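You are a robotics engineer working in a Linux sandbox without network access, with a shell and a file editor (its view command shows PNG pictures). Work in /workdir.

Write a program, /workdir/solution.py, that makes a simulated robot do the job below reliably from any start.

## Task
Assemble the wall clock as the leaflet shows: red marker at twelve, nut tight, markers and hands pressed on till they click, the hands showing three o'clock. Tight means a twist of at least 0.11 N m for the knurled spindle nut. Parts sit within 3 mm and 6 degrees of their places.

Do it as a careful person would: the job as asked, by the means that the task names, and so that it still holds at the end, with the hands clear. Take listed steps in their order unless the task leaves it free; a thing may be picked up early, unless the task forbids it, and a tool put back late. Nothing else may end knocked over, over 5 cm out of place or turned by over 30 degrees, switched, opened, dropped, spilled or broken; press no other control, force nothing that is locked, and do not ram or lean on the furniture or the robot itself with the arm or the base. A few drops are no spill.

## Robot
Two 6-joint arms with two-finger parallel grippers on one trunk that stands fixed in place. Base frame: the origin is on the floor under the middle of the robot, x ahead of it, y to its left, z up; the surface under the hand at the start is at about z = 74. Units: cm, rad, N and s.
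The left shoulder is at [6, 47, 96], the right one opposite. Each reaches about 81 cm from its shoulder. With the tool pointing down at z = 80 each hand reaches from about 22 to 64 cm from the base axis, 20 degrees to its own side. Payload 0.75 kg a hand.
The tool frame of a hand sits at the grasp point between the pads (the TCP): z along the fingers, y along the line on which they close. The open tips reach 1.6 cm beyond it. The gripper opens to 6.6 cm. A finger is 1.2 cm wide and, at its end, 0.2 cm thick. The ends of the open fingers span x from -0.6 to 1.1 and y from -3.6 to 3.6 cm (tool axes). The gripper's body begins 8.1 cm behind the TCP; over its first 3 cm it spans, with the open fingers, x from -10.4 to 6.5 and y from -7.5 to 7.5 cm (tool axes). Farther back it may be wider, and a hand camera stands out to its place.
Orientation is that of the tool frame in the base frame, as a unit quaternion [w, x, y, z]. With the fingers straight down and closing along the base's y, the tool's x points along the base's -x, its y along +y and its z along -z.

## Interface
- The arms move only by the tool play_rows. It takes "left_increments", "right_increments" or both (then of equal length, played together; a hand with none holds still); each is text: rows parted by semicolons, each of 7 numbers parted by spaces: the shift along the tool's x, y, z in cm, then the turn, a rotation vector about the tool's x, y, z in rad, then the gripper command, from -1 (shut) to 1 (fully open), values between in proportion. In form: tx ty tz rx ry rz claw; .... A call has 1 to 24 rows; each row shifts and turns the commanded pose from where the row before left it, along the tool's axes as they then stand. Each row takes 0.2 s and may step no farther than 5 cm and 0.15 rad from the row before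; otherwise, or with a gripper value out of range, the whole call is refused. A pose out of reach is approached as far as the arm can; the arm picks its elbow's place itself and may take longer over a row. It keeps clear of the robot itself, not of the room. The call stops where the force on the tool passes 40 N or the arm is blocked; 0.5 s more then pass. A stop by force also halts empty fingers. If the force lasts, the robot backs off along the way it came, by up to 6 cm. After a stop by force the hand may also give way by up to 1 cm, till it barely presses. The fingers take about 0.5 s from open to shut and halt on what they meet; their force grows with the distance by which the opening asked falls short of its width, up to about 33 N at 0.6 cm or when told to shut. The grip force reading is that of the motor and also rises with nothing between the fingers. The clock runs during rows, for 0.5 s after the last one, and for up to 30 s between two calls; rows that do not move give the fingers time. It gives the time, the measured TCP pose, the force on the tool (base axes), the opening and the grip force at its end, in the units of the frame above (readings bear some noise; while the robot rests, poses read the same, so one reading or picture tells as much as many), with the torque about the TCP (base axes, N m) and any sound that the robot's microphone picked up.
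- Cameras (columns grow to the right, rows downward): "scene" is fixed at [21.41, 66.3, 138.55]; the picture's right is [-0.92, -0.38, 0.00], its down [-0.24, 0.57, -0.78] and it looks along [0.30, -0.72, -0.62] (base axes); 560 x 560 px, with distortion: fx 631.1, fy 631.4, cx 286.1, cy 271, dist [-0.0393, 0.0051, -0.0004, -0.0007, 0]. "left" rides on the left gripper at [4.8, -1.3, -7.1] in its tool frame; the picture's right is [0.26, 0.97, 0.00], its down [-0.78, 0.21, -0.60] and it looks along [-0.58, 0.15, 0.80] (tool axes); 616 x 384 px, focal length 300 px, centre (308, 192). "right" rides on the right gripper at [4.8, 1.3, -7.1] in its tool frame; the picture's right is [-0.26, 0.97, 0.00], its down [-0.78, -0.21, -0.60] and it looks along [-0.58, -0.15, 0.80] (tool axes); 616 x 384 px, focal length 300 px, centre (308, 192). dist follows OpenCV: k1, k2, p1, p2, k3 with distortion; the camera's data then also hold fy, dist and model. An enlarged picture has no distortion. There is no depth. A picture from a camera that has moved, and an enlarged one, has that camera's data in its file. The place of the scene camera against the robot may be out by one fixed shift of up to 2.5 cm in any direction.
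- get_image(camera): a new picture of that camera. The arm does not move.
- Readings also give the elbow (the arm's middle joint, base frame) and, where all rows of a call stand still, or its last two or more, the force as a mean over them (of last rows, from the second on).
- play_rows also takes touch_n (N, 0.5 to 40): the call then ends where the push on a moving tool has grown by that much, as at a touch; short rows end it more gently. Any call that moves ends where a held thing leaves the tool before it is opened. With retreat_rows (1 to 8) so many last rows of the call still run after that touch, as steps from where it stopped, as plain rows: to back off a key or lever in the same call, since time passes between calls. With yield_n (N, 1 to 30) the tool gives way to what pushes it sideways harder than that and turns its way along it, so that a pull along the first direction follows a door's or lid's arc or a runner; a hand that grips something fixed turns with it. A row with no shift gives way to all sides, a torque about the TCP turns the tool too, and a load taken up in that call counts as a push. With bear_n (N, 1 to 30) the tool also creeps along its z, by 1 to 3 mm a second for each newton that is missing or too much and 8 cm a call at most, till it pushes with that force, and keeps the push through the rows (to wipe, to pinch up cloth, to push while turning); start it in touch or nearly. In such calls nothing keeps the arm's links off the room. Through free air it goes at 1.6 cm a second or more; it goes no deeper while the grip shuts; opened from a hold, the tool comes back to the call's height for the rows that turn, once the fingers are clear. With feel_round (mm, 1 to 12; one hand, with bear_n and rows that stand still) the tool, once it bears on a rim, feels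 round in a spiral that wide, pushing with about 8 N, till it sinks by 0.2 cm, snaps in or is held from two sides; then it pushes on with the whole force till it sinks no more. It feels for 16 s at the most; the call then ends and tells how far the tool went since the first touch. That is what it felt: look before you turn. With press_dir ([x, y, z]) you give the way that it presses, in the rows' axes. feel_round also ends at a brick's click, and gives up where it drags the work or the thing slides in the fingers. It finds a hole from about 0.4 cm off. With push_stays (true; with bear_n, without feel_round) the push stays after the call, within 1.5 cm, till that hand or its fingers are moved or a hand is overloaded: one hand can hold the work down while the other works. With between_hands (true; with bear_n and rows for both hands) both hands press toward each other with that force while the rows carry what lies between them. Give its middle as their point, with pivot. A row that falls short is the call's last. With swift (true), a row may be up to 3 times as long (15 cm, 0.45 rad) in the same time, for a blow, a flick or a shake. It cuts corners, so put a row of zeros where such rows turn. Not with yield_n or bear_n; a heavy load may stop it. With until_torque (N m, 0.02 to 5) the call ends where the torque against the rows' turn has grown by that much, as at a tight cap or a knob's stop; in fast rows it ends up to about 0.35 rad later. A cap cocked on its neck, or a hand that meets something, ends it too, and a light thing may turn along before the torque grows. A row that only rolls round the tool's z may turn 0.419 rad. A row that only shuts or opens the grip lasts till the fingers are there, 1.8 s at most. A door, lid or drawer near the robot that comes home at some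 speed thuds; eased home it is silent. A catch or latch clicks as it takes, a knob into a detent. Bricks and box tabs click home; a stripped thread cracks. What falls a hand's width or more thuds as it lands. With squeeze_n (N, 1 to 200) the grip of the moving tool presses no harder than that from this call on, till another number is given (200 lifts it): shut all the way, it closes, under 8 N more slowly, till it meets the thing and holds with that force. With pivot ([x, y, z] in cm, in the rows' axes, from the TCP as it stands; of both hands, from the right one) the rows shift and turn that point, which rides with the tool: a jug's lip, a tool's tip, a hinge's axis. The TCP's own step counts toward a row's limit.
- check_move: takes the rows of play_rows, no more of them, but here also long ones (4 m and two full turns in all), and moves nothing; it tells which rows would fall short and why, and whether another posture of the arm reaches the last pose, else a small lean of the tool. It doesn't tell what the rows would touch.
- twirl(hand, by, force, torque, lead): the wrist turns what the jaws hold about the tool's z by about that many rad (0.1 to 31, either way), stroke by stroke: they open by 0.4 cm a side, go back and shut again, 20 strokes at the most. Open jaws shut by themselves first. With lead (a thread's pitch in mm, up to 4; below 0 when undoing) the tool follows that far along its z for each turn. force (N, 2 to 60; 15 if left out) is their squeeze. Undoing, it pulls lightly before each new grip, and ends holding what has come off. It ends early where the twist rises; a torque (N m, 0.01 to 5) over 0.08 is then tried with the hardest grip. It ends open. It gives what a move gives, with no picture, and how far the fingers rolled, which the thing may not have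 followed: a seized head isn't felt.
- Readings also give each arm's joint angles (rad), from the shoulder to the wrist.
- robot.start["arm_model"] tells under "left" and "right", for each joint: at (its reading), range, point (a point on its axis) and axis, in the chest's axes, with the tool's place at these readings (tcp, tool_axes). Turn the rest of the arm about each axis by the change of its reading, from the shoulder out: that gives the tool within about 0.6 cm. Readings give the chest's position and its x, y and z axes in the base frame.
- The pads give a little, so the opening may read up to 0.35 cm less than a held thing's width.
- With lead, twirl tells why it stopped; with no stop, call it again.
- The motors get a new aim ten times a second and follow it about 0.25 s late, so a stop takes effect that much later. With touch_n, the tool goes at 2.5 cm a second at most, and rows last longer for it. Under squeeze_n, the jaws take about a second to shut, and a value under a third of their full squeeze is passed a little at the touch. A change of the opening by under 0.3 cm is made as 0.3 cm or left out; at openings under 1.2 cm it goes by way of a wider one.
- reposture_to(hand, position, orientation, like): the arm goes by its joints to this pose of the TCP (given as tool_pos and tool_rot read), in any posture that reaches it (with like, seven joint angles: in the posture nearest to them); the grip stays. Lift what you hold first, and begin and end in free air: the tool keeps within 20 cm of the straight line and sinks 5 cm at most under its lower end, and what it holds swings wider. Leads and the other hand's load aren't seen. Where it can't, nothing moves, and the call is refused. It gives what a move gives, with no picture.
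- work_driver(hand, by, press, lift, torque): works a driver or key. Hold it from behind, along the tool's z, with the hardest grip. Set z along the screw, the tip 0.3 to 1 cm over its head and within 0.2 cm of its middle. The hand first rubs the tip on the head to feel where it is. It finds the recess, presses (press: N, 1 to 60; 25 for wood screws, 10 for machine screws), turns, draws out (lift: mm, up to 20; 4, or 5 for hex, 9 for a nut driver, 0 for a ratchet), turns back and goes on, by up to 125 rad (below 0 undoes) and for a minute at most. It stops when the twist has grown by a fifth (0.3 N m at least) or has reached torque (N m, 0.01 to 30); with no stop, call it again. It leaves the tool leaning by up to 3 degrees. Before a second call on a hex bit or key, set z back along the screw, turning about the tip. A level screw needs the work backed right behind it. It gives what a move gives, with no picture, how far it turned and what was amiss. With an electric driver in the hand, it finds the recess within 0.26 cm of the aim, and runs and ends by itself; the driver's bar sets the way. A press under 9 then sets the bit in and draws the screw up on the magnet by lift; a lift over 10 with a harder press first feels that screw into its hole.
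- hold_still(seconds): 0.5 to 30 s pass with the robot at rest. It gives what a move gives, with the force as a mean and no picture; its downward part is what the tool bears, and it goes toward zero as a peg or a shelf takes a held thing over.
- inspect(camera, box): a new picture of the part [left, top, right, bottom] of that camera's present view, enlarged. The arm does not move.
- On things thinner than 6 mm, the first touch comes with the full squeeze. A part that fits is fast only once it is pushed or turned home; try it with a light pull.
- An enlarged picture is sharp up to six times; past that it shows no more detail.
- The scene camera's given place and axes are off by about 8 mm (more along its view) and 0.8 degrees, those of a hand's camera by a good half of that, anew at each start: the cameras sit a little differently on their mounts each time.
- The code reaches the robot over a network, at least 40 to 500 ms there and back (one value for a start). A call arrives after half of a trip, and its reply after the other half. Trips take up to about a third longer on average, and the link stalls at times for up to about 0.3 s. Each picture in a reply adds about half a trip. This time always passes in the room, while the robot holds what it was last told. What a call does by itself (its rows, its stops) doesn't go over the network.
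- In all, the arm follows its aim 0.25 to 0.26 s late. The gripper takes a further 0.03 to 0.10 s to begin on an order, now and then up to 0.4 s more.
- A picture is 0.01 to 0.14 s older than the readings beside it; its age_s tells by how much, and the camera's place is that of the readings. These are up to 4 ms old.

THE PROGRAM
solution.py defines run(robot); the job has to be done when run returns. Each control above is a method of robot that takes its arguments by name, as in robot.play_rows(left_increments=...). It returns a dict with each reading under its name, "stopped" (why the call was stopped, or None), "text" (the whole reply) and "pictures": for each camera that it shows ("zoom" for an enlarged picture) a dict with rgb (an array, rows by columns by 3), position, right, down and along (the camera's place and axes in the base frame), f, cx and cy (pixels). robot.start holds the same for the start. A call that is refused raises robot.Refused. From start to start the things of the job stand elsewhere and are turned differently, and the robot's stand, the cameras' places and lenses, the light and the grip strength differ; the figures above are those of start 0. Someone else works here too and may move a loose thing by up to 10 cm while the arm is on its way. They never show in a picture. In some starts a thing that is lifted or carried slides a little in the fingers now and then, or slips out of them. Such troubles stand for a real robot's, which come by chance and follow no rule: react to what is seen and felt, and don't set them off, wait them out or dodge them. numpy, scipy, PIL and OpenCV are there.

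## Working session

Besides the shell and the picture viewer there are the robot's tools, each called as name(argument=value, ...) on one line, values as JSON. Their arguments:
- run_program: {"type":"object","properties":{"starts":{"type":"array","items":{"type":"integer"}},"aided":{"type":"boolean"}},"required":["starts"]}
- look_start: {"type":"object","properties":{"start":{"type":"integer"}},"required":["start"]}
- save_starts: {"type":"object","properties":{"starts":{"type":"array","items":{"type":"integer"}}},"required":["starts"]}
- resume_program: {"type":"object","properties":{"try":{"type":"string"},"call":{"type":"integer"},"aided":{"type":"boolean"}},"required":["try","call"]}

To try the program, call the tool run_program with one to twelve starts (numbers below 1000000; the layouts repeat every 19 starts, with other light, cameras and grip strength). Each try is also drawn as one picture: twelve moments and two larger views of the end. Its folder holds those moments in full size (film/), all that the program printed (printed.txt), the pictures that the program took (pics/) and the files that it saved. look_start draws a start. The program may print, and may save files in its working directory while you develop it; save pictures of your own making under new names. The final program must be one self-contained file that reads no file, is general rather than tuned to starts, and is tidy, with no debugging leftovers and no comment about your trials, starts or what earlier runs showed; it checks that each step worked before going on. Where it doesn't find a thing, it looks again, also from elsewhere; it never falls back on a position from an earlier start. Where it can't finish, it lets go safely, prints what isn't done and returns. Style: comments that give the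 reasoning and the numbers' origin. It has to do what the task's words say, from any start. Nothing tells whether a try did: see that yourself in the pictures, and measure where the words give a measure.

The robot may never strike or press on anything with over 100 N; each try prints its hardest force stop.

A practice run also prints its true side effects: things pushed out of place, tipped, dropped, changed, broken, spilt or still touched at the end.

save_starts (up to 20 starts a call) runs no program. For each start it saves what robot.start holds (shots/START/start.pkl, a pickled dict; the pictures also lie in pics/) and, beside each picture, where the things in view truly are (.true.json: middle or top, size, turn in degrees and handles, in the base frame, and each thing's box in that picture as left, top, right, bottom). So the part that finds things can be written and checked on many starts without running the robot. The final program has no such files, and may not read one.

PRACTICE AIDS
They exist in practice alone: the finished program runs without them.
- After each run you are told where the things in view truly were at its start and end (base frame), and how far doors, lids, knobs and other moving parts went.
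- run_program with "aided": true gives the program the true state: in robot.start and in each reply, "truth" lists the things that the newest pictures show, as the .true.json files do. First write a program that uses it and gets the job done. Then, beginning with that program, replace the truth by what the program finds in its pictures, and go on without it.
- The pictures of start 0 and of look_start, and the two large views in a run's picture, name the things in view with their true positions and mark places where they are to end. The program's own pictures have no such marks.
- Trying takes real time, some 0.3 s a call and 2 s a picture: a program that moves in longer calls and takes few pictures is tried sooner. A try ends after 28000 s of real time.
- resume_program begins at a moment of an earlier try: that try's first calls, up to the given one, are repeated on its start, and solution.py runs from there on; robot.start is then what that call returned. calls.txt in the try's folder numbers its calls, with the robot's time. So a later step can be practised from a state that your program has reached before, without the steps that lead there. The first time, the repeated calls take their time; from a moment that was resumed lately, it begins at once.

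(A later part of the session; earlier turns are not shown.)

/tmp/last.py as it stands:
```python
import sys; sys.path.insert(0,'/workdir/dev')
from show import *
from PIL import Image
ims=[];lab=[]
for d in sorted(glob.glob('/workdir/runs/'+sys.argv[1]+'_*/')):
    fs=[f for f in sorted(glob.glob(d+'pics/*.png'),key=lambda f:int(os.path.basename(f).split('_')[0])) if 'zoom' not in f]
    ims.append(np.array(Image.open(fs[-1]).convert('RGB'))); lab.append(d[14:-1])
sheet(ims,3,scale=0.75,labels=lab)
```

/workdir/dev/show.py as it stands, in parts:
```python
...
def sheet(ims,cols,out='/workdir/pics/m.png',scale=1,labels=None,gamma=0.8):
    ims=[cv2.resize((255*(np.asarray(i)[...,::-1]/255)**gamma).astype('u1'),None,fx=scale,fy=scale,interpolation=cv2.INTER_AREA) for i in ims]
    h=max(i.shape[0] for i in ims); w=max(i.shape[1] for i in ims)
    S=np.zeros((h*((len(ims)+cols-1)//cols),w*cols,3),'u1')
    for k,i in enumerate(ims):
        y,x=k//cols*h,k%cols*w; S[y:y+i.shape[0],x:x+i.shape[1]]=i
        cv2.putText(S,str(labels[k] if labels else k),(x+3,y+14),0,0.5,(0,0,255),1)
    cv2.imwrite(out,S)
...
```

run_program(starts=[107,108,109,110,111,112,113])

```text
start 107: the program ran to its end; ended at 1444 s after 918 calls; force stops 0; side effects: none; picture: runs/052_start107/film.png
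truly, at the start (base frame, cm): terrazzo clock dial middle [49.1, -8.6, 78.0], turned -89.0 degrees; centre rosette middle [61.3, 7.6, 76.3], turned -89.0 degrees; round hour marker middle [40.6, 9.0, 75.7], turned 64.0 degrees; round hour marker middle [42.7, 24.8, 75.7], turned 13.0 degrees; yellow square hour marker middle [54.4, 23.6, 75.8], turned -128.0 degrees; round hour marker middle [51.5, 6.3, 75.7], turned -173.0 degrees; round hour marker middle [54.5, 14.1, 75.7], turned 180.0 degrees; green square hour marker middle [51.4, -27.1, 76.6], turned -89.0 degrees; round hour marker middle [41.6, -24.9, 75.7], turned 33.0 degrees; round hour marker middle [40.5, -30.7, 75.7], turned -88.0 degrees; blue square hour marker middle [39.8, 19.2, 75.8], turned -71.0 degrees; round hour marker middle [51.5, -32.3, 76.6], turned -89.0 degrees; round hour marker middle [55.8, -36.9, 75.7], turned -24.0 degrees; red square hour marker middle [40.1, -34.1, 75.8], turned -178.0 degrees; knurled spindle nut middle [61.2, 16.1, 76.4], turned -89.0 degrees; short hour hand middle [62.7, -22.6, 76.3], turned -54.0 degrees
truly, at the end (base frame, cm): terrazzo clock dial middle [49.1, -8.6, 78.0], turned -89.0 degrees; centre rosette middle [49.0, -8.6, 77.9], turned -88.0 degrees; round hour marker middle [44.4, -0.9, 77.7], turned 169.0 degrees; round hour marker middle [41.2, -4.2, 77.7], turned 170.0 degrees; yellow square hour marker middle [49.2, -17.6, 77.7], turned -89.0 degrees; round hour marker middle [41.3, -13.2, 77.7], turned 101.0 degrees; round hour marker middle [44.7, -16.5, 77.7], turned -101.0 degrees; green square hour marker middle [40.1, -8.8, 77.7], turned -180.0 degrees; round hour marker middle [56.8, -4.0, 77.7], turned -93.0 degrees; round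 hour marker middle [53.4, -0.8, 77.7], turned 156.0 degrees; blue square hour marker middle [48.9, 0.4, 77.7], turned 90.0 degrees; round hour marker middle [56.9, -13.0, 77.7], turned -30.0 degrees; round hour marker middle [53.7, -16.3, 77.7], turned -77.0 degrees; red square hour marker middle [58.1, -8.5, 77.7], turned -90.0 degrees; knurled spindle nut middle [49.1, -8.6, 78.8], turned -65.0 degrees; short hour hand middle [49.0, -10.1, 79.9], turned -93.0 degrees
Trying again (square): it is no longer where it was
The clock is assembled and shows three o'clock.

start 108: the program ran to its end; ended at 1336 s after 841 calls; force stops 0; side effects: none; picture: runs/052_start108/film.png
truly, at the start (base frame, cm): terrazzo clock dial middle [41.0, -1.7, 78.0], turned -65.0 degrees; centre rosette middle [61.0, 14.3, 76.3], turned -90.0 degrees; round hour marker middle [34.6, 22.8, 75.2], turned 142.0 degrees; round hour marker middle [42.5, 32.4, 75.7], turned -56.0 degrees; yellow square hour marker middle [50.7, 31.2, 75.8], turned -29.0 degrees; round hour marker middle [50.5, 16.9, 76.6], turned -90.0 degrees; round hour marker middle [50.6, 22.1, 76.6], turned -90.0 degrees; green square hour marker middle [50.2, -20.1, 76.6], turned -90.0 degrees; round hour marker middle [44.7, -20.1, 76.6], turned -90.0 degrees; round hour marker middle [41.4, -25.8, 75.7], turned -133.0 degrees; blue square hour marker middle [36.3, 24.1, 75.8], turned 140.0 degrees; round hour marker middle [50.1, -25.3, 76.6], turned -90.0 degrees; round hour marker middle [55.0, -29.2, 75.7], turned -28.0 degrees; red square hour marker middle [37.9, -29.1, 75.8], turned -25.0 degrees; knurled spindle nut middle [61.1, 22.8, 76.4], turned -90.0 degrees; short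 hour hand middle [61.6, -16.0, 76.3], turned -55.0 degrees
truly, at the end (base frame, cm): terrazzo clock dial middle [41.0, -1.7, 78.0], turned -66.0 degrees; centre rosette middle [40.9, -1.8, 77.9], turned -39.0 degrees; round hour marker middle [35.8, -9.1, 77.7], turned -145.0 degrees; round hour marker middle [46.2, 5.6, 77.7], turned 83.0 degrees; yellow square hour marker middle [44.7, -9.9, 77.7], turned -155.0 degrees; round hour marker middle [32.1, -0.9, 77.7], turned -111.0 degrees; round hour marker middle [41.9, 7.2, 77.7], turned 178.0 degrees; green square hour marker middle [32.8, -5.5, 77.7], turned 24.0 degrees; round hour marker middle [33.7, 3.5, 77.7], turned -10.0 degrees; round hour marker middle [50.0, -2.6, 77.7], turned -107.0 degrees; blue square hour marker middle [37.3, 6.5, 77.7], turned -156.0 degrees; round hour marker middle [48.3, -7.0, 77.7], turned -39.0 degrees; round hour marker middle [40.2, -10.7, 77.7], turned 81.0 degrees; red square hour marker middle [49.2, 2.0, 77.7], turned 114.0 degrees; knurled spindle nut middle [41.0, -1.7, 78.8], turned -117.0 degrees; short hour hand middle [41.7, -3.1, 79.9], turned -65.0 degrees
The clock is assembled and shows three o'clock.

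start 109: the program ran to its end; ended at 1388 s after 857 calls; force stops 0; side effects: none; picture: runs/052_start109/film.png
truly, at the start (base frame, cm): terrazzo clock dial middle [41.1, -8.2, 78.0], turned -163.0 degrees; centre rosette middle [61.3, 9.1, 76.3], turned -89.0 degrees; round hour marker middle [44.7, 7.6, 75.7], turned -132.0 degrees; round hour marker middle [43.7, 29.1, 75.7], turned 86.0 degrees; yellow square hour marker middle [58.4, 25.5, 75.8], turned 168.0 degrees; round hour marker middle [49.8, 7.8, 75.7], turned -91.0 degrees; round hour marker middle [56.0, 15.7, 75.7], turned -177.0 degrees; green square hour marker middle [51.3, -25.6, 76.6], turned -89.0 degrees; round hour marker middle [45.8, -25.6, 76.6], turned -89.0 degrees; round hour marker middle [40.4, -32.6, 75.7], turned -59.0 degrees; blue square hour marker middle [40.8, 20.4, 75.8], turned -86.0 degrees; round hour marker middle [51.4, -30.8, 76.6], turned -89.0 degrees; round hour marker middle [57.6, -33.9, 75.7], turned -64.0 degrees; red square hour marker middle [46.0, -36.0, 76.6], turned -89.0 degrees; knurled spindle nut middle [61.1, 17.6, 76.4], turned -89.0 degrees; short hour hand middle [62.6, -21.1, 76.3], turned -54.0 degrees
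truly, at the end (base frame, cm): terrazzo clock dial middle [41.1, -8.2, 78.0], turned -163.0 degrees; centre rosette middle [41.0, -8.2, 77.9], turned 177.0 degrees; round hour marker middle [34.9, -14.8, 77.7], turned -175.0 degrees; round hour marker middle [32.3, -6.2, 77.7], turned 73.0 degrees; yellow square hour marker middle [32.5, -10.9, 77.7], turned -74.0 degrees; round hour marker middle [34.5, -2.1, 77.7], turned -130.0 degrees; round hour marker middle [47.2, -1.6, 77.7], turned 66.0 degrees; green square hour marker middle [38.4, 0.4, 77.7], turned -163.0 degrees; round hour marker middle [43.1, 0.5, 77.7], turned 2.0 degrees; round hour marker middle [47.7, -14.4, 77.7], turned 6.0 degrees; blue square hour marker middle [49.7, -5.6, 77.7], turned -73.0 degrees; round hour marker middle [49.8, -10.2, 77.7], turned -13.0 degrees; round hour marker middle [39.1, -17.0, 77.7], turned -85.0 degrees; red square hour marker middle [43.7, -16.8, 77.7], turned -73.0 degrees; knurled spindle nut middle [41.1, -8.2, 78.8], turned -131.0 degrees; short hour hand middle [39.6, -8.7, 79.9], turned -164.0 degrees
The clock is assembled and shows three o'clock.

start 110: the program ran to its end; ended at 1351 s after 946 calls; force stops 0; side effects: none; picture: runs/052_start110/film.png
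truly, at the start (base frame, cm): terrazzo clock dial middle [47.1, -2.5, 78.0], turned 169.0 degrees; centre rosette middle [66.8, 13.0, 76.3], turned -89.0 degrees; round hour marker middle [45.4, 16.5, 75.7], turned -169.0 degrees; round hour marker middle [52.2, 33.7, 75.7], turned -135.0 degrees; yellow square hour marker middle [59.3, 24.4, 75.8], turned -124.0 degrees; round hour marker middle [56.3, 15.4, 76.6], turned -89.0 degrees; round hour marker middle [56.2, 20.6, 76.6], turned -89.0 degrees; green square hour marker middle [56.6, -21.6, 76.6], turned -89.0 degrees; round hour marker middle [46.7, -24.1, 75.7], turned 133.0 degrees; round hour marker middle [43.1, -26.5, 75.7], turned -172.0 degrees; blue square hour marker middle [41.3, 21.4, 75.8], turned 59.0 degrees; round hour marker middle [56.6, -26.8, 76.6], turned -89.0 degrees; round hour marker middle [59.4, -35.1, 75.7], turned -79.0 degrees; red square hour marker middle [47.9, -28.5, 75.8], turned -103.0 degrees; knurled spindle nut middle [66.7, 21.5, 76.4], turned -89.0 degrees; short hour hand middle [67.9, -17.2, 76.3], turned -54.0 degrees
truly, at the end (base frame, cm): terrazzo clock dial middle [47.2, -2.5, 78.0], turned 169.0 degrees; centre rosette middle [47.2, -2.5, 77.9], turned -60.0 degrees; round hour marker middle [44.2, 6.0, 77.7], turned 135.0 degrees; round hour marker middle [53.1, 4.3, 77.7], turned 82.0 degrees; yellow square hour marker middle [38.3, -0.8, 77.7], turned 78.0 degrees; round hour marker middle [38.7, -5.4, 77.7], turned -119.0 degrees; green square hour marker middle [48.9, 6.4, 77.7], turned -102.0 degrees; round hour marker middle [41.3, -9.3, 77.7], turned -19.0 degrees; round hour marker middle [54.0, -8.4, 77.7], turned -90.0 degrees; blue square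 hour marker middle [56.0, -4.2, 77.7], turned -102.0 degrees; round hour marker middle [50.1, -11.0, 77.7], turned -60.0 degrees; round hour marker middle [55.7, 0.5, 77.7], turned -68.0 degrees; red square hour marker middle [45.4, -11.3, 77.7], turned 169.0 degrees; knurled spindle nut middle [47.2, -2.5, 78.8], turned -178.0 degrees; short hour hand middle [45.7, -2.2, 79.9], turned 169.0 degrees; long minute hand middle [46.7, -5.3, 81.0], turned 170.0 degrees
Trying again (hour hand): it has turned in the fingers
The clock is assembled and shows three o'clock.

start 111: the program ran to its end; ended at 1257 s after 978 calls; force stops 0; side effects: none; picture: runs/052_start111/film.png
truly, at the start (base frame, cm): terrazzo clock dial middle [39.4, -0.5, 77.9], turned 8.0 degrees; centre rosette middle [61.5, 15.1, 76.3], turned -90.0 degrees; round hour marker middle [44.8, 13.6, 75.7], turned -133.0 degrees; round hour marker middle [45.3, 32.0, 75.7], turned 143.0 degrees; yellow square hour marker middle [54.1, 28.6, 75.8], turned 112.0 degrees; round hour marker middle [51.0, 17.6, 76.6], turned -90.0 degrees; round hour marker middle [51.0, 22.8, 76.6], turned -90.0 degrees; green square hour marker middle [50.7, -19.4, 76.6], turned -90.0 degrees; round hour marker middle [36.2, -19.5, 75.7], turned 150.0 degrees; round hour marker middle [39.1, -25.1, 75.7], turned 80.0 degrees; blue square hour marker middle [39.9, 19.4, 75.8], turned -47.0 degrees; round hour marker middle [50.7, -24.6, 76.6], turned -90.0 degrees; round hour marker middle [53.6, -32.4, 75.7], turned -73.0 degrees; red square hour marker middle [39.6, -29.1, 75.8], turned -101.0 degrees; knurled spindle nut middle [61.5, 23.6, 76.4], turned -90.0 degrees; short hour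 hand middle [62.1, -15.2, 76.3], turned -55.0 degrees
truly, at the end (base frame, cm): terrazzo clock dial middle [39.3, -0.5, 77.9], turned 8.0 degrees; centre rosette middle [39.2, -0.4, 77.8], turned -90.0 degrees; round hour marker middle [35.9, -8.8, 77.5], turned 148.0 degrees; round hour marker middle [42.7, 7.9, 77.7], turned -146.0 degrees; yellow square hour marker middle [48.2, 0.8, 77.8], turned 99.0 degrees; round hour marker middle [32.2, -6.0, 77.4], turned -100.0 degrees; round hour marker middle [46.4, 5.1, 77.8], turned -135.0 degrees; green square hour marker middle [40.5, -9.4, 77.6], turned -82.0 degrees; round hour marker middle [47.6, -3.8, 77.8], turned -53.0 degrees; round hour marker middle [30.9, 2.9, 77.4], turned -10.0 degrees; blue square hour marker middle [30.4, -1.7, 77.4], turned 98.0 degrees; round hour marker middle [33.8, 6.6, 77.5], turned -96.0 degrees; round hour marker middle [44.8, -7.5, 77.7], turned -47.0 degrees; red square hour marker middle [38.0, 8.5, 77.6], turned -172.0 degrees; knurled spindle nut middle [39.3, -0.5, 78.7], turned -83.0 degrees; short hour hand middle [40.7, -0.2, 79.8], turned 8.0 degrees
Trying again (hour hand): it can't be fitted as it is held
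The clock is assembled and shows three o'clock.

start 112: the program ran to its end; ended at 1290 s after 935 calls; force stops 0; side effects: none; picture: runs/052_start112/film.png
truly, at the start (base frame, cm): terrazzo clock dial middle [36.7, -12.1, 77.8], turned 100.0 degrees; centre rosette middle [62.4, 7.6, 76.3], turned -90.0 degrees; round hour marker middle [37.7, 12.1, 75.7], turned -31.0 degrees; round hour marker middle [44.9, 27.0, 75.7], turned 33.0 degrees; yellow square hour marker middle [56.0, 18.8, 75.8], turned 16.0 degrees; round hour marker middle [52.5, 5.4, 75.7], turned 44.0 degrees; round hour marker middle [55.9, 14.2, 75.7], turned -107.0 degrees; green square hour marker middle [51.9, -26.9, 76.6], turned -90.0 degrees; round hour marker middle [41.5, -28.1, 75.7], turned 165.0 degrees; round hour marker middle [46.4, -32.1, 76.6], turned -90.0 degrees; blue square hour marker middle [43.1, 17.2, 75.8], turned 76.0 degrees; round hour marker middle [51.9, -32.1, 76.6], turned -90.0 degrees; round hour marker middle [55.4, -38.1, 75.7], turned 145.0 degrees; red square hour marker middle [43.1, -35.3, 75.8], turned 86.0 degrees; knurled spindle nut middle [62.4, 16.1, 76.4], turned -90.0 degrees; short hour hand middle [63.3, -22.6, 76.3], turned -55.0 degrees
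truly, at the end (base frame, cm): terrazzo clock dial middle [36.6, -12.1, 77.8], turned 99.0 degrees; centre rosette middle [36.7, -12.0, 77.7], turned -167.0 degrees; round hour marker middle [39.8, -3.7, 77.8], turned 123.0 degrees; round hour marker middle [28.3, -8.9, 76.8], turned 49.0 degrees; yellow square hour marker middle [35.2, -3.2, 77.4], turned -170.0 degrees; round hour marker middle [29.7, -17.8, 76.9], turned 73.0 degrees; round hour marker middle [33.5, -20.5, 77.2], turned -47.0 degrees; green square hour marker middle [45.5, -10.6, 78.2], turned -171.0 degrees; round hour marker middle [42.3, -19.0, 78.0], turned -10.0 degrees; round hour marker middle [31.0, -5.1, 77.0], turned 121.0 degrees; blue square hour marker middle [38.1, -21.0, 77.6], turned 9.0 degrees; round hour marker middle [43.6, -6.4, 78.1], turned -61.0 degrees; round hour marker middle [45.0, -15.3, 78.2], turned -70.0 degrees; red square hour marker middle [27.8, -13.5, 76.8], turned -82.0 degrees; knurled spindle nut middle [36.6, -12.1, 78.6], turned -95.0 degrees; short hour hand middle [36.2, -10.6, 79.6], turned 99.0 degrees
The clock is assembled and shows three o'clock.

start 113: the program ran to its end; ended at 1416 s after 991 calls; force stops 0; side effects: none; picture: runs/052_start113/film.png
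truly, at the start (base frame, cm): terrazzo clock dial middle [49.1, -7.5, 78.0], turned -89.0 degrees; centre rosette middle [61.3, 8.7, 76.3], turned -89.0 degrees; round hour marker middle [47.3, 7.5, 75.7], turned 72.0 degrees; round hour marker middle [42.5, 28.1, 75.7], turned -88.0 degrees; yellow square hour marker middle [53.0, 29.7, 75.8], turned 89.0 degrees; round hour marker middle [50.7, 11.0, 76.6], turned -89.0 degrees; round hour marker middle [57.1, 18.2, 75.7], turned 155.0 degrees; green square hour marker middle [51.5, -26.0, 76.6], turned -89.0 degrees; round hour marker middle [37.9, -26.5, 75.7], turned 47.0 degrees; round hour marker middle [42.1, -29.3, 75.7], turned -22.0 degrees; blue square hour marker middle [41.7, 14.9, 75.8], turned -70.0 degrees; round hour marker middle [51.6, -31.2, 76.6], turned -89.0 degrees; round hour marker middle [57.5, -35.0, 75.7], turned 50.0 degrees; red square hour marker middle [41.0, -36.9, 75.8], turned -39.0 degrees; knurled spindle nut middle [61.1, 17.2, 76.4], turned -89.0 degrees; short hour hand middle [62.7, -21.5, 76.3], turned -54.0 degrees
truly, at the end (base frame, cm): terrazzo clock dial middle [49.1, -7.5, 78.0], turned -89.0 degrees; centre rosette middle [49.0, -7.5, 77.9], turned -171.0 degrees; round hour marker middle [56.8, -2.9, 77.7], turned -98.0 degrees; round hour marker middle [44.4, 0.2, 77.7], turned 170.0 degrees; yellow square hour marker middle [49.3, -16.5, 77.7], turned -87.0 degrees; round hour marker middle [41.2, -3.2, 77.7], turned -94.0 degrees; round hour marker middle [53.4, 0.3, 77.7], turned 102.0 degrees; green square hour marker middle [40.1, -7.7, 77.7], turned -89.0 degrees; round hour marker middle [57.0, -11.9, 77.7], turned -85.0 degrees; round hour marker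 middle [44.7, -15.4, 77.7], turned -71.0 degrees; blue square hour marker middle [48.9, 1.5, 77.7], turned 92.0 degrees; round hour marker middle [53.7, -15.2, 77.7], turned -29.0 degrees; round hour marker middle [41.4, -12.2, 77.7], turned -72.0 degrees; red square hour marker middle [58.1, -7.4, 77.7], turned -88.0 degrees; knurled spindle nut middle [49.1, -7.5, 78.8], turned -152.0 degrees; short hour hand middle [49.2, -9.1, 79.9], turned -87.0 degrees
Trying again (square): it is no longer where it was
The clock is assembled and shows three o'clock.
```

```bash
cd /workdir; python3 /tmp/last.py 052; cat > /tmp/tail.py <<'P'
import sys; sys.path.insert(0,'/workdir/dev')
from show import *
from PIL import Image
d='/workdir/runs/%s/pics/'%sys.argv[1]
fs=[f for f in sorted(glob.glob(d+'*.png'),key=lambda f:int(os.path.basename(f).split('_')[0]))]
a,b=int(sys.argv[2]),int(sys.argv[3]); fs=fs[a:b or None]
sheet([np.array(Image.open(f).convert('RGB')) for f in fs],3,out='/workdir/pics/m2.png',scale=0.7,labels=[os.path.basename(f) for f in fs])
P
python3 /tmp/tail.py 052_start107 -20 -8
```

```text
(no output)
```

View /workdir/pics/m.png

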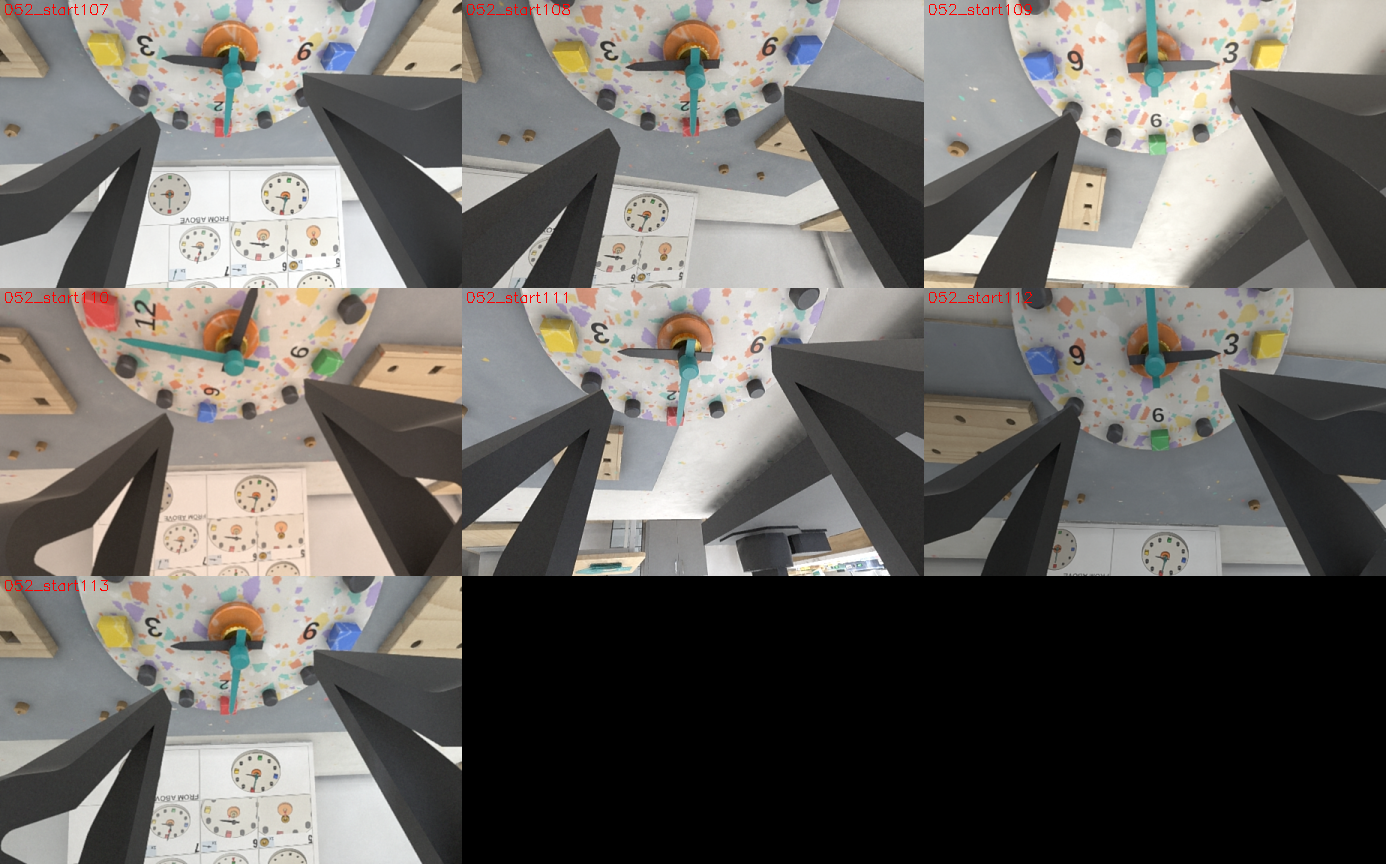

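View /workdir/pics/m2.png

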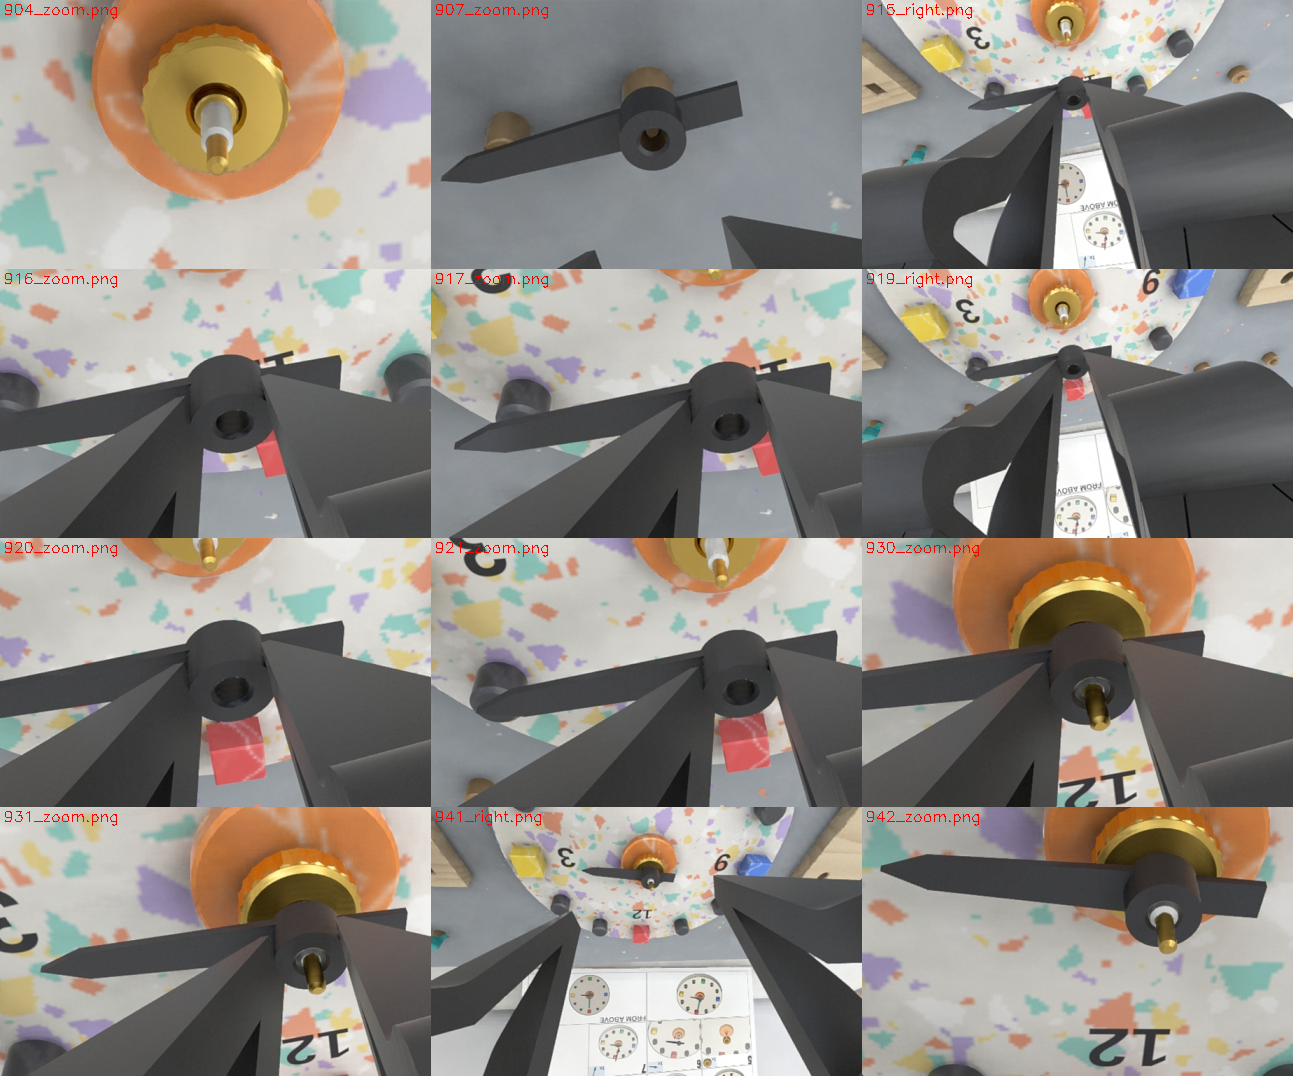

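```bash
cd /workdir; md5sum solution.py dev/clock.py; wc -l solution.py dev/src/*.py; ls; ls dev
```

```text
7d0a7e43de82d8799b771b7fc0300ac6  solution.py
7d0a7e43de82d8799b771b7fc0300ac6  dev/clock.py
  2104 solution.py
   103 dev/src/10_geometry.py
    80 dev/src/20_shapes.py
   195 dev/src/30_view.py
   325 dev/src/40_arm.py
    42 dev/src/45_room.py
   145 dev/src/50_dial.py
   143 dev/src/55_parts.py
   227 dev/src/60_cell.py
   130 dev/src/65_survey.py
   133 dev/src/70_plan.py
   268 dev/src/80_carry.py
   291 dev/src/85_job.py
  4186 total
dev
lg.sh
mont.py
pics
runs
shots
solution.py
start0
tr.sh
__pycache__
base.py
build.sh
cal1.pkl
cal1.py
cal2.py
cal3.py
clock.py
cm.py
ed.py
fingerfit.py
kin.py
probe.py
probe_old.py
show.py
src
src_ctx10
src_ctx5
src_ctx6
src_ctx7
src_ctx8
src_ctx9
stiff.py
t1.py
tips.py
tips2.pkl
wrapper.py
```

```bash
cd /workdir; cat dev/src/85_job.py
```

```text
# --------------------------------------------------------------------------
# The job
# --------------------------------------------------------------------------

SPARE_TRIES = 10              # mishaps that one step may have
HOME = 0.15                   # half of what an unpressed part stands proud; pictures tell 0.06 cm
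NUT_HOME = 0.32               # brass on orange gives a poor edge: a seated nut reads up to 0.2 cm high
TRUE = 3                      # degrees that a hand may be off before it is pressed; half of what is allowed


class Job:
    """The leaflet's steps, each tried again after a mishap."""

    def __init__(self, robot):
        self.cell, self.load = Cell(robot), None
        self.unheard = 0          # parts taken to be caught, though no snap stands for them
        # A fit to a poor picture can also fail outright.
        self.mishaps = (Trouble, robot.Refused, ValueError, cv2.error)

    def assemble(self):
        self.cell.prepare()
        Survey(self.cell).search()
        if self.cell.board is None:
            raise Trouble("the board was not found")
        self.work()

    def work(self):
        """Go on with the first step that is not done, till none is left."""
        goes = Counter()
        while not all(part.done for part in self.cell.parts):
            kind = next(part.kind for part in self.cell.parts if not part.done)
            parts = [part for part in self.cell.parts if part.kind == kind]
            goes[kind] += 1
            if goes[kind] > len(parts) + SPARE_TRIES:
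                raise Trouble("too many mishaps in one step")
            try:
                self.let_go()
                self.fit(self.choose([part for part in parts if not part.done]))
            except self.mishaps as trouble:
                print(f"Trying again ({kind}): {trouble}")

    def let_go(self):
        if self.load is not None:
            self.load.abandon()
            self.load = None

    def leave(self):
        """Put down whatever is held, and take both hands clear."""
        for _ in range(3):
            with suppress(*self.mishaps):
                self.let_go()
        for arm in self.cell.arms:
            with suppress(*self.mishaps):
                if not arm.parked:
                    self.cell.park(arm)

    def choose(self, parts):
        """The part to fit next, after a search for any that has been lost."""
        cell = self.cell
        if cell.lost_at is not None or all(part.pose is None or part.tries > 1 for part in parts):
            Survey(cell).search(cell.lost_at)
            cell.lost_at = None
        found = [part for part in parts if part.pose is not None]
        if not found:
            raise Trouble(f"the {parts[0].name} was not found")

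        def effort(part):
            if part.place is not None:
                return -1
            # Lying markers fit into fewer sockets, so they get the first choice.
            return Planner(cell, part).plan(self.goals(part))[0] + 2 * part.tries + 0.5 * abs(part.pose[2, 2])

        return min(found, key=effort) if len(found) > 1 else found[0]

    def goals(self, part):
        """The poses that the part may be fitted at."""
        cell = self.cell
        if part.kind not in MARKERS:
            return [cell.dial.pose @ SEATS[part.kind]]
        hours = [SQUARE_HOURS[part.colour]] if part.kind == "square" else [h for h in range(12) if h % 3]
        others = [other.middle() for other in cell.parts if other is not part and other.pose is not None]
        sockets = [cell.dial.pose @ socket(hour) for hour in hours]
        return [T for T in sockets if all(norm(T[:3, 3] - other) > 2.2 for other in others)]

    def fit(self, part):
        part.tries += 1
        if part.place is None and part.kind not in HANDS:
            # If it was dropped, it may have landed in a place that is right for it.
            for T in self.goals(part):
                if norm(part.middle() - part.middle(T)) < 0.6 and angle_between(part.pose[:3, 2], T[:3, 2]) < 15:
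                    part.place = inv(self.cell.dial.pose) @ T
        if part.place is None:
            self.fetch(part)
            self.put_on(part)
        if not part.done:
            self.finish(part)
        self.load = None
        self.press_again(part)

    def move(self, part, arm, hold, stopover=None):
        """Take a part, and set it down again if a stopover is given."""
        self.load = Load(self.cell, arm, part, hold)
        if self.load.take():
            if stopover is None:
                return
            self.load.set_down(stopover)
        self.load = None

    def fetch(self, part):
        """Get the part in hand so that it can be fitted, setting it down on the way if need be."""
        for _ in range(7):
            self.move(*self.next_move(part))
            if self.load is not None:
                return
        raise Trouble("it could not be brought within reach")

    def next_move(self, part):
        """What to take, and how: the part, else a loose neighbour that is in its way, else the part with less room."""
        cell, goals = self.cell, self.goals(part)
        cost, *move = Planner(cell, part).plan(goals)
        if cost == np.inf:
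            loose = [other for other in cell.parts if other.pose is not None and other.place is None]
            near = sorted((other for other in loose if 0 < norm(other.middle() - part.middle()) < 9),
                          key=lambda other: norm(other.middle() - part.middle()))
            for other in near if Planner(cell, part, without=near).picks() else []:
                planner = Planner(cell, other)
                cost, *move = planner.aside(planner.picks())
                if cost < np.inf:
                    return other, *move
            cost, *move = Planner(cell, part, TIGHTLY).plan(goals)
        if cost == np.inf:
            # Perhaps it was misjudged; have it searched for afresh.
            cell.lost_at, part.pose = part.middle(), None
            raise Trouble("there is no room to take it")
        return part, *move

    def hover(self, part, height):
        """Hold the part over a place where it belongs; its pose in that place."""
        cell, load, refound = self.cell, self.load, False
        for _ in range(4):
            T = Planner(cell, part, BARELY).best(load.arm, load.hold, self.goals(part))[1]
            if T is None:
                raise Trouble("it can't be fitted as it is held")
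            place, grip = inv(cell.dial.pose) @ T, T @ load.hold
            load.carry(T, height)
            # Aslant over a socket at the rim, the camera may look past the dial.
            if not cell.follow_dial(load.arm.look()) and not refound:
                cell.refind_dial(load.arm, load.points())
                refound = True
            elif load.measure():
                change = untwist(inv(grip) @ cell.dial.pose @ place @ load.hold)
                if norm(change[:3]) < 0.7 and norm(change[3:]) < rad(5):
                    return cell.dial.pose @ place
        raise Trouble("it is not seen to sit still in the fingers")

    def put_on(self, part):
        """Put the held part in its socket or on the spindle, and press it if it is to click."""
        cell, load, arm = self.cell, self.load, self.load.arm
        clicks, above = part.kind in MARKERS + HANDS, NUT_TRAVEL * (part.kind == "nut")
        mouth = PEG if part.kind in MARKERS else SPINDLE - SEATS[part.kind][2, 3] - above
        # What the camera tells least well is how far off the part is, so each new go
        # aims nearer or farther, in steps that the chamfers can bridge. Pegs and hubs
        # find their way in more easily from the camera's side.
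        for doubt in np.array([0, -0.15, 0.2, 0.05, 0.35]) - 0.08 * clicks:
            T = self.hover(part, above + mouth + 3.5)
            sight = (T - arm.camera())[:3, 3] * [1, 1, 0]
            part.place, arm.clicked = inv(cell.dial.pose) @ T, False
            height = load.enter(shifted(T, above * UP + doubt * sight / norm(sight)), mouth)
            # Rosette and nut slide on by themselves once they are well on the spindle.
            if height < (PROUD + 0.3 if clicks else mouth - 0.6) and self.points_right(part, T):
                break
            arm.lift(mouth - height + 2.5)
            load.check()
            part.place = None
        else:
            raise Trouble("it would not go in")
        load.press(FIRM if clicks else ())
        part.pose = T
        load.release()
        part.clicked = clicks and arm.clicked
        part.done = part.clicked and part.kind in MARKERS

    def points_right(self, part, T):
        """A hand clicks on at any angle, so see that it has not turned in the fingers on its way down."""
        load = self.load
        if part.kind not in HANDS or load.arm.clicked or not load.measure():
            return True
        return abs(heading((inv(T) @ load.pose())[:2, 0])) < TRUE

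    def gauge(self, part):
        """How high over its place the part stands, and by how many degrees it is turned."""
        cell = self.cell
        arms = sorted(cell.arms, key=lambda arm: arm.parked)
        spots = [(arm, grip) for arm in arms for grip in cell.viewpoints(arm, part.middle(), [17], [5, 20], 18)[:9:4]]
        for arm, grip in spots[:4]:
            arm.open_to(FULL_WIDTH)
            cell.travel(arm, grip)
            view = arm.look()
            if not cell.follow_dial(view):
                continue
            T = part.pose
            if part.kind in HANDS and not part.clicked:
                # Loose on the spindle, it may point any way.
                T = max((T @ turn(2, yaw) for yaw in range(0, 360, 3)),
                        key=lambda T: align(view, part.pieces, part.colour, raised(T, 2 * PROUD))[0])
            view = arm.look(np.vstack([part.points(T) + UP * z for z in (-1, 3)]))
            score, T = max((part.fit(view, raised(T, z), [0.03, 0.03, 0.3, 0.5, 0.5, 10])
                            for z in np.arange(0, 0.5 if part.kind in MARKERS else SPINDLE - part.place[2, 3], 0.35)),
                           key=lambda fit: fit[0])
            if score > LIKELY:
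                off = inv(part.pose) @ T
                return off[2, 3], heading(off[:2, 0])
        if part.clicked and part.kind in HANDS:
            return 0.0, 0.0
        cell.lost_at, part.pose, part.place = part.middle(), None, None
        part.clicked = part.done = False
        raise Trouble("it is not in its place")

    def finish(self, part):
        """See how a part sits in its place, and bring it home."""
        self.load = None
        height, turned = self.gauge(part)
        if part.kind in HANDS and not part.clicked and abs(turned) > TRUE:
            part.pose, part.place = raised(part.pose, height) @ turn(2, turned), None
            raise Trouble("it points the wrong way")
        if part.kind in HANDS and abs(turned) > 2 * TRUE:
            # Once it has clicked it is locked, and is not to be forced round.
            part.fault = f"{turned:.0f} degrees off"
        if part.kind == "nut" and height < NUT_TRAVEL + NUT_HOME:
            self.load = self.nut_hold(part)
            tight = self.load.screw_down(height)
            self.load = None
            part.done = tight and self.gauge(part)[0] < NUT_HOME
        elif part.kind == "rosette" and height < HOME or part.clicked:
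            part.done = True
        else:
            clicked = self.poke(part, height)
            part.clicked = part.kind in MARKERS + HANDS and (clicked or self.gauge(part)[0] < HOME)

    def poke(self, part, height):
        """Press with the fingertips on a part that stands `height` over its place; True if it clicks."""
        # Only the lowest edge of the slanting tips touches, so that goes over the middle.
        holds = [(pose(UP * part.height) @ pointing(yaw, tilt) @ pose([-0.45, 0, 0]), 0.01 * tilt)
                 for tilt in (10, 25, 40) for yaw in (range(0, 360, 30) if part.kind in HANDS else [0])]
        ways = Planner(self.cell, part, BARELY).ways([part.pose], holds)
        if not ways:
            raise Trouble("there is no room to press it")
        _, arm, hold = ways[0]
        self.load = Load(self.cell, arm, part, hold)
        self.load.poke(height, FIRM if part.kind in MARKERS + HANDS else GENTLE)
        self.load = None
        return arm.clicked

    def press_again(self, part):
        """If fewer catches hold, by the sounds, than parts have clicked, press those round this part again.

        A part that has popped out of its catch looks just as it did before.
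        """
        fitted = [other for other in self.cell.parts if other.clicked and other.place is not None]

        def unheard():
            return len(fitted) - sum(arm.catches for arm in self.cell.arms)

        if part.pose is not None:
            for other in sorted(fitted, key=lambda other: norm(other.middle() - part.middle()))[:4]:
                # The minute hand covers the hour hand.
                if unheard() > self.unheard and (other is part or other.kind in MARKERS):
                    self.poke(other, self.gauge(other)[0])
            self.unheard = unheard()

    def nut_hold(self, nut):
        """The nearer arm, with its last joint's axis through the nut and as upright as its reach allows."""
        arm = min(self.cell.arms, key=lambda arm: norm(nut.middle() - arm.shoulder))
        outward = heading(apply(inv(nut.pose), arm.shoulder)) + 180
        for tilt in range(0, 11, 2):
            # At this height the pads have the nut all along its travel, and clear the rosette.
            hold = pose(UP * 0.85) @ pointing(outward, tilt) @ turn(2, -deg(STROKE)) @ pose(-arm.roll_axis())
            if arm.joints(nut.pose @ hold)[2] > 0.78:
                break
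        return Load(self.cell, arm, nut, hold)


def run(robot):
    job = Job(robot)
    try:
        job.assemble()
    except job.mishaps as trouble:
        print(f"Giving up: {trouble}")
    job.leave()
    left = [f"{part.name} {part.fault}".strip() for part in job.cell.parts if part.fault or not part.done]
    print("Not done: " + ", ".join(left) if left else "The clock is assembled and shows three o'clock.")
```

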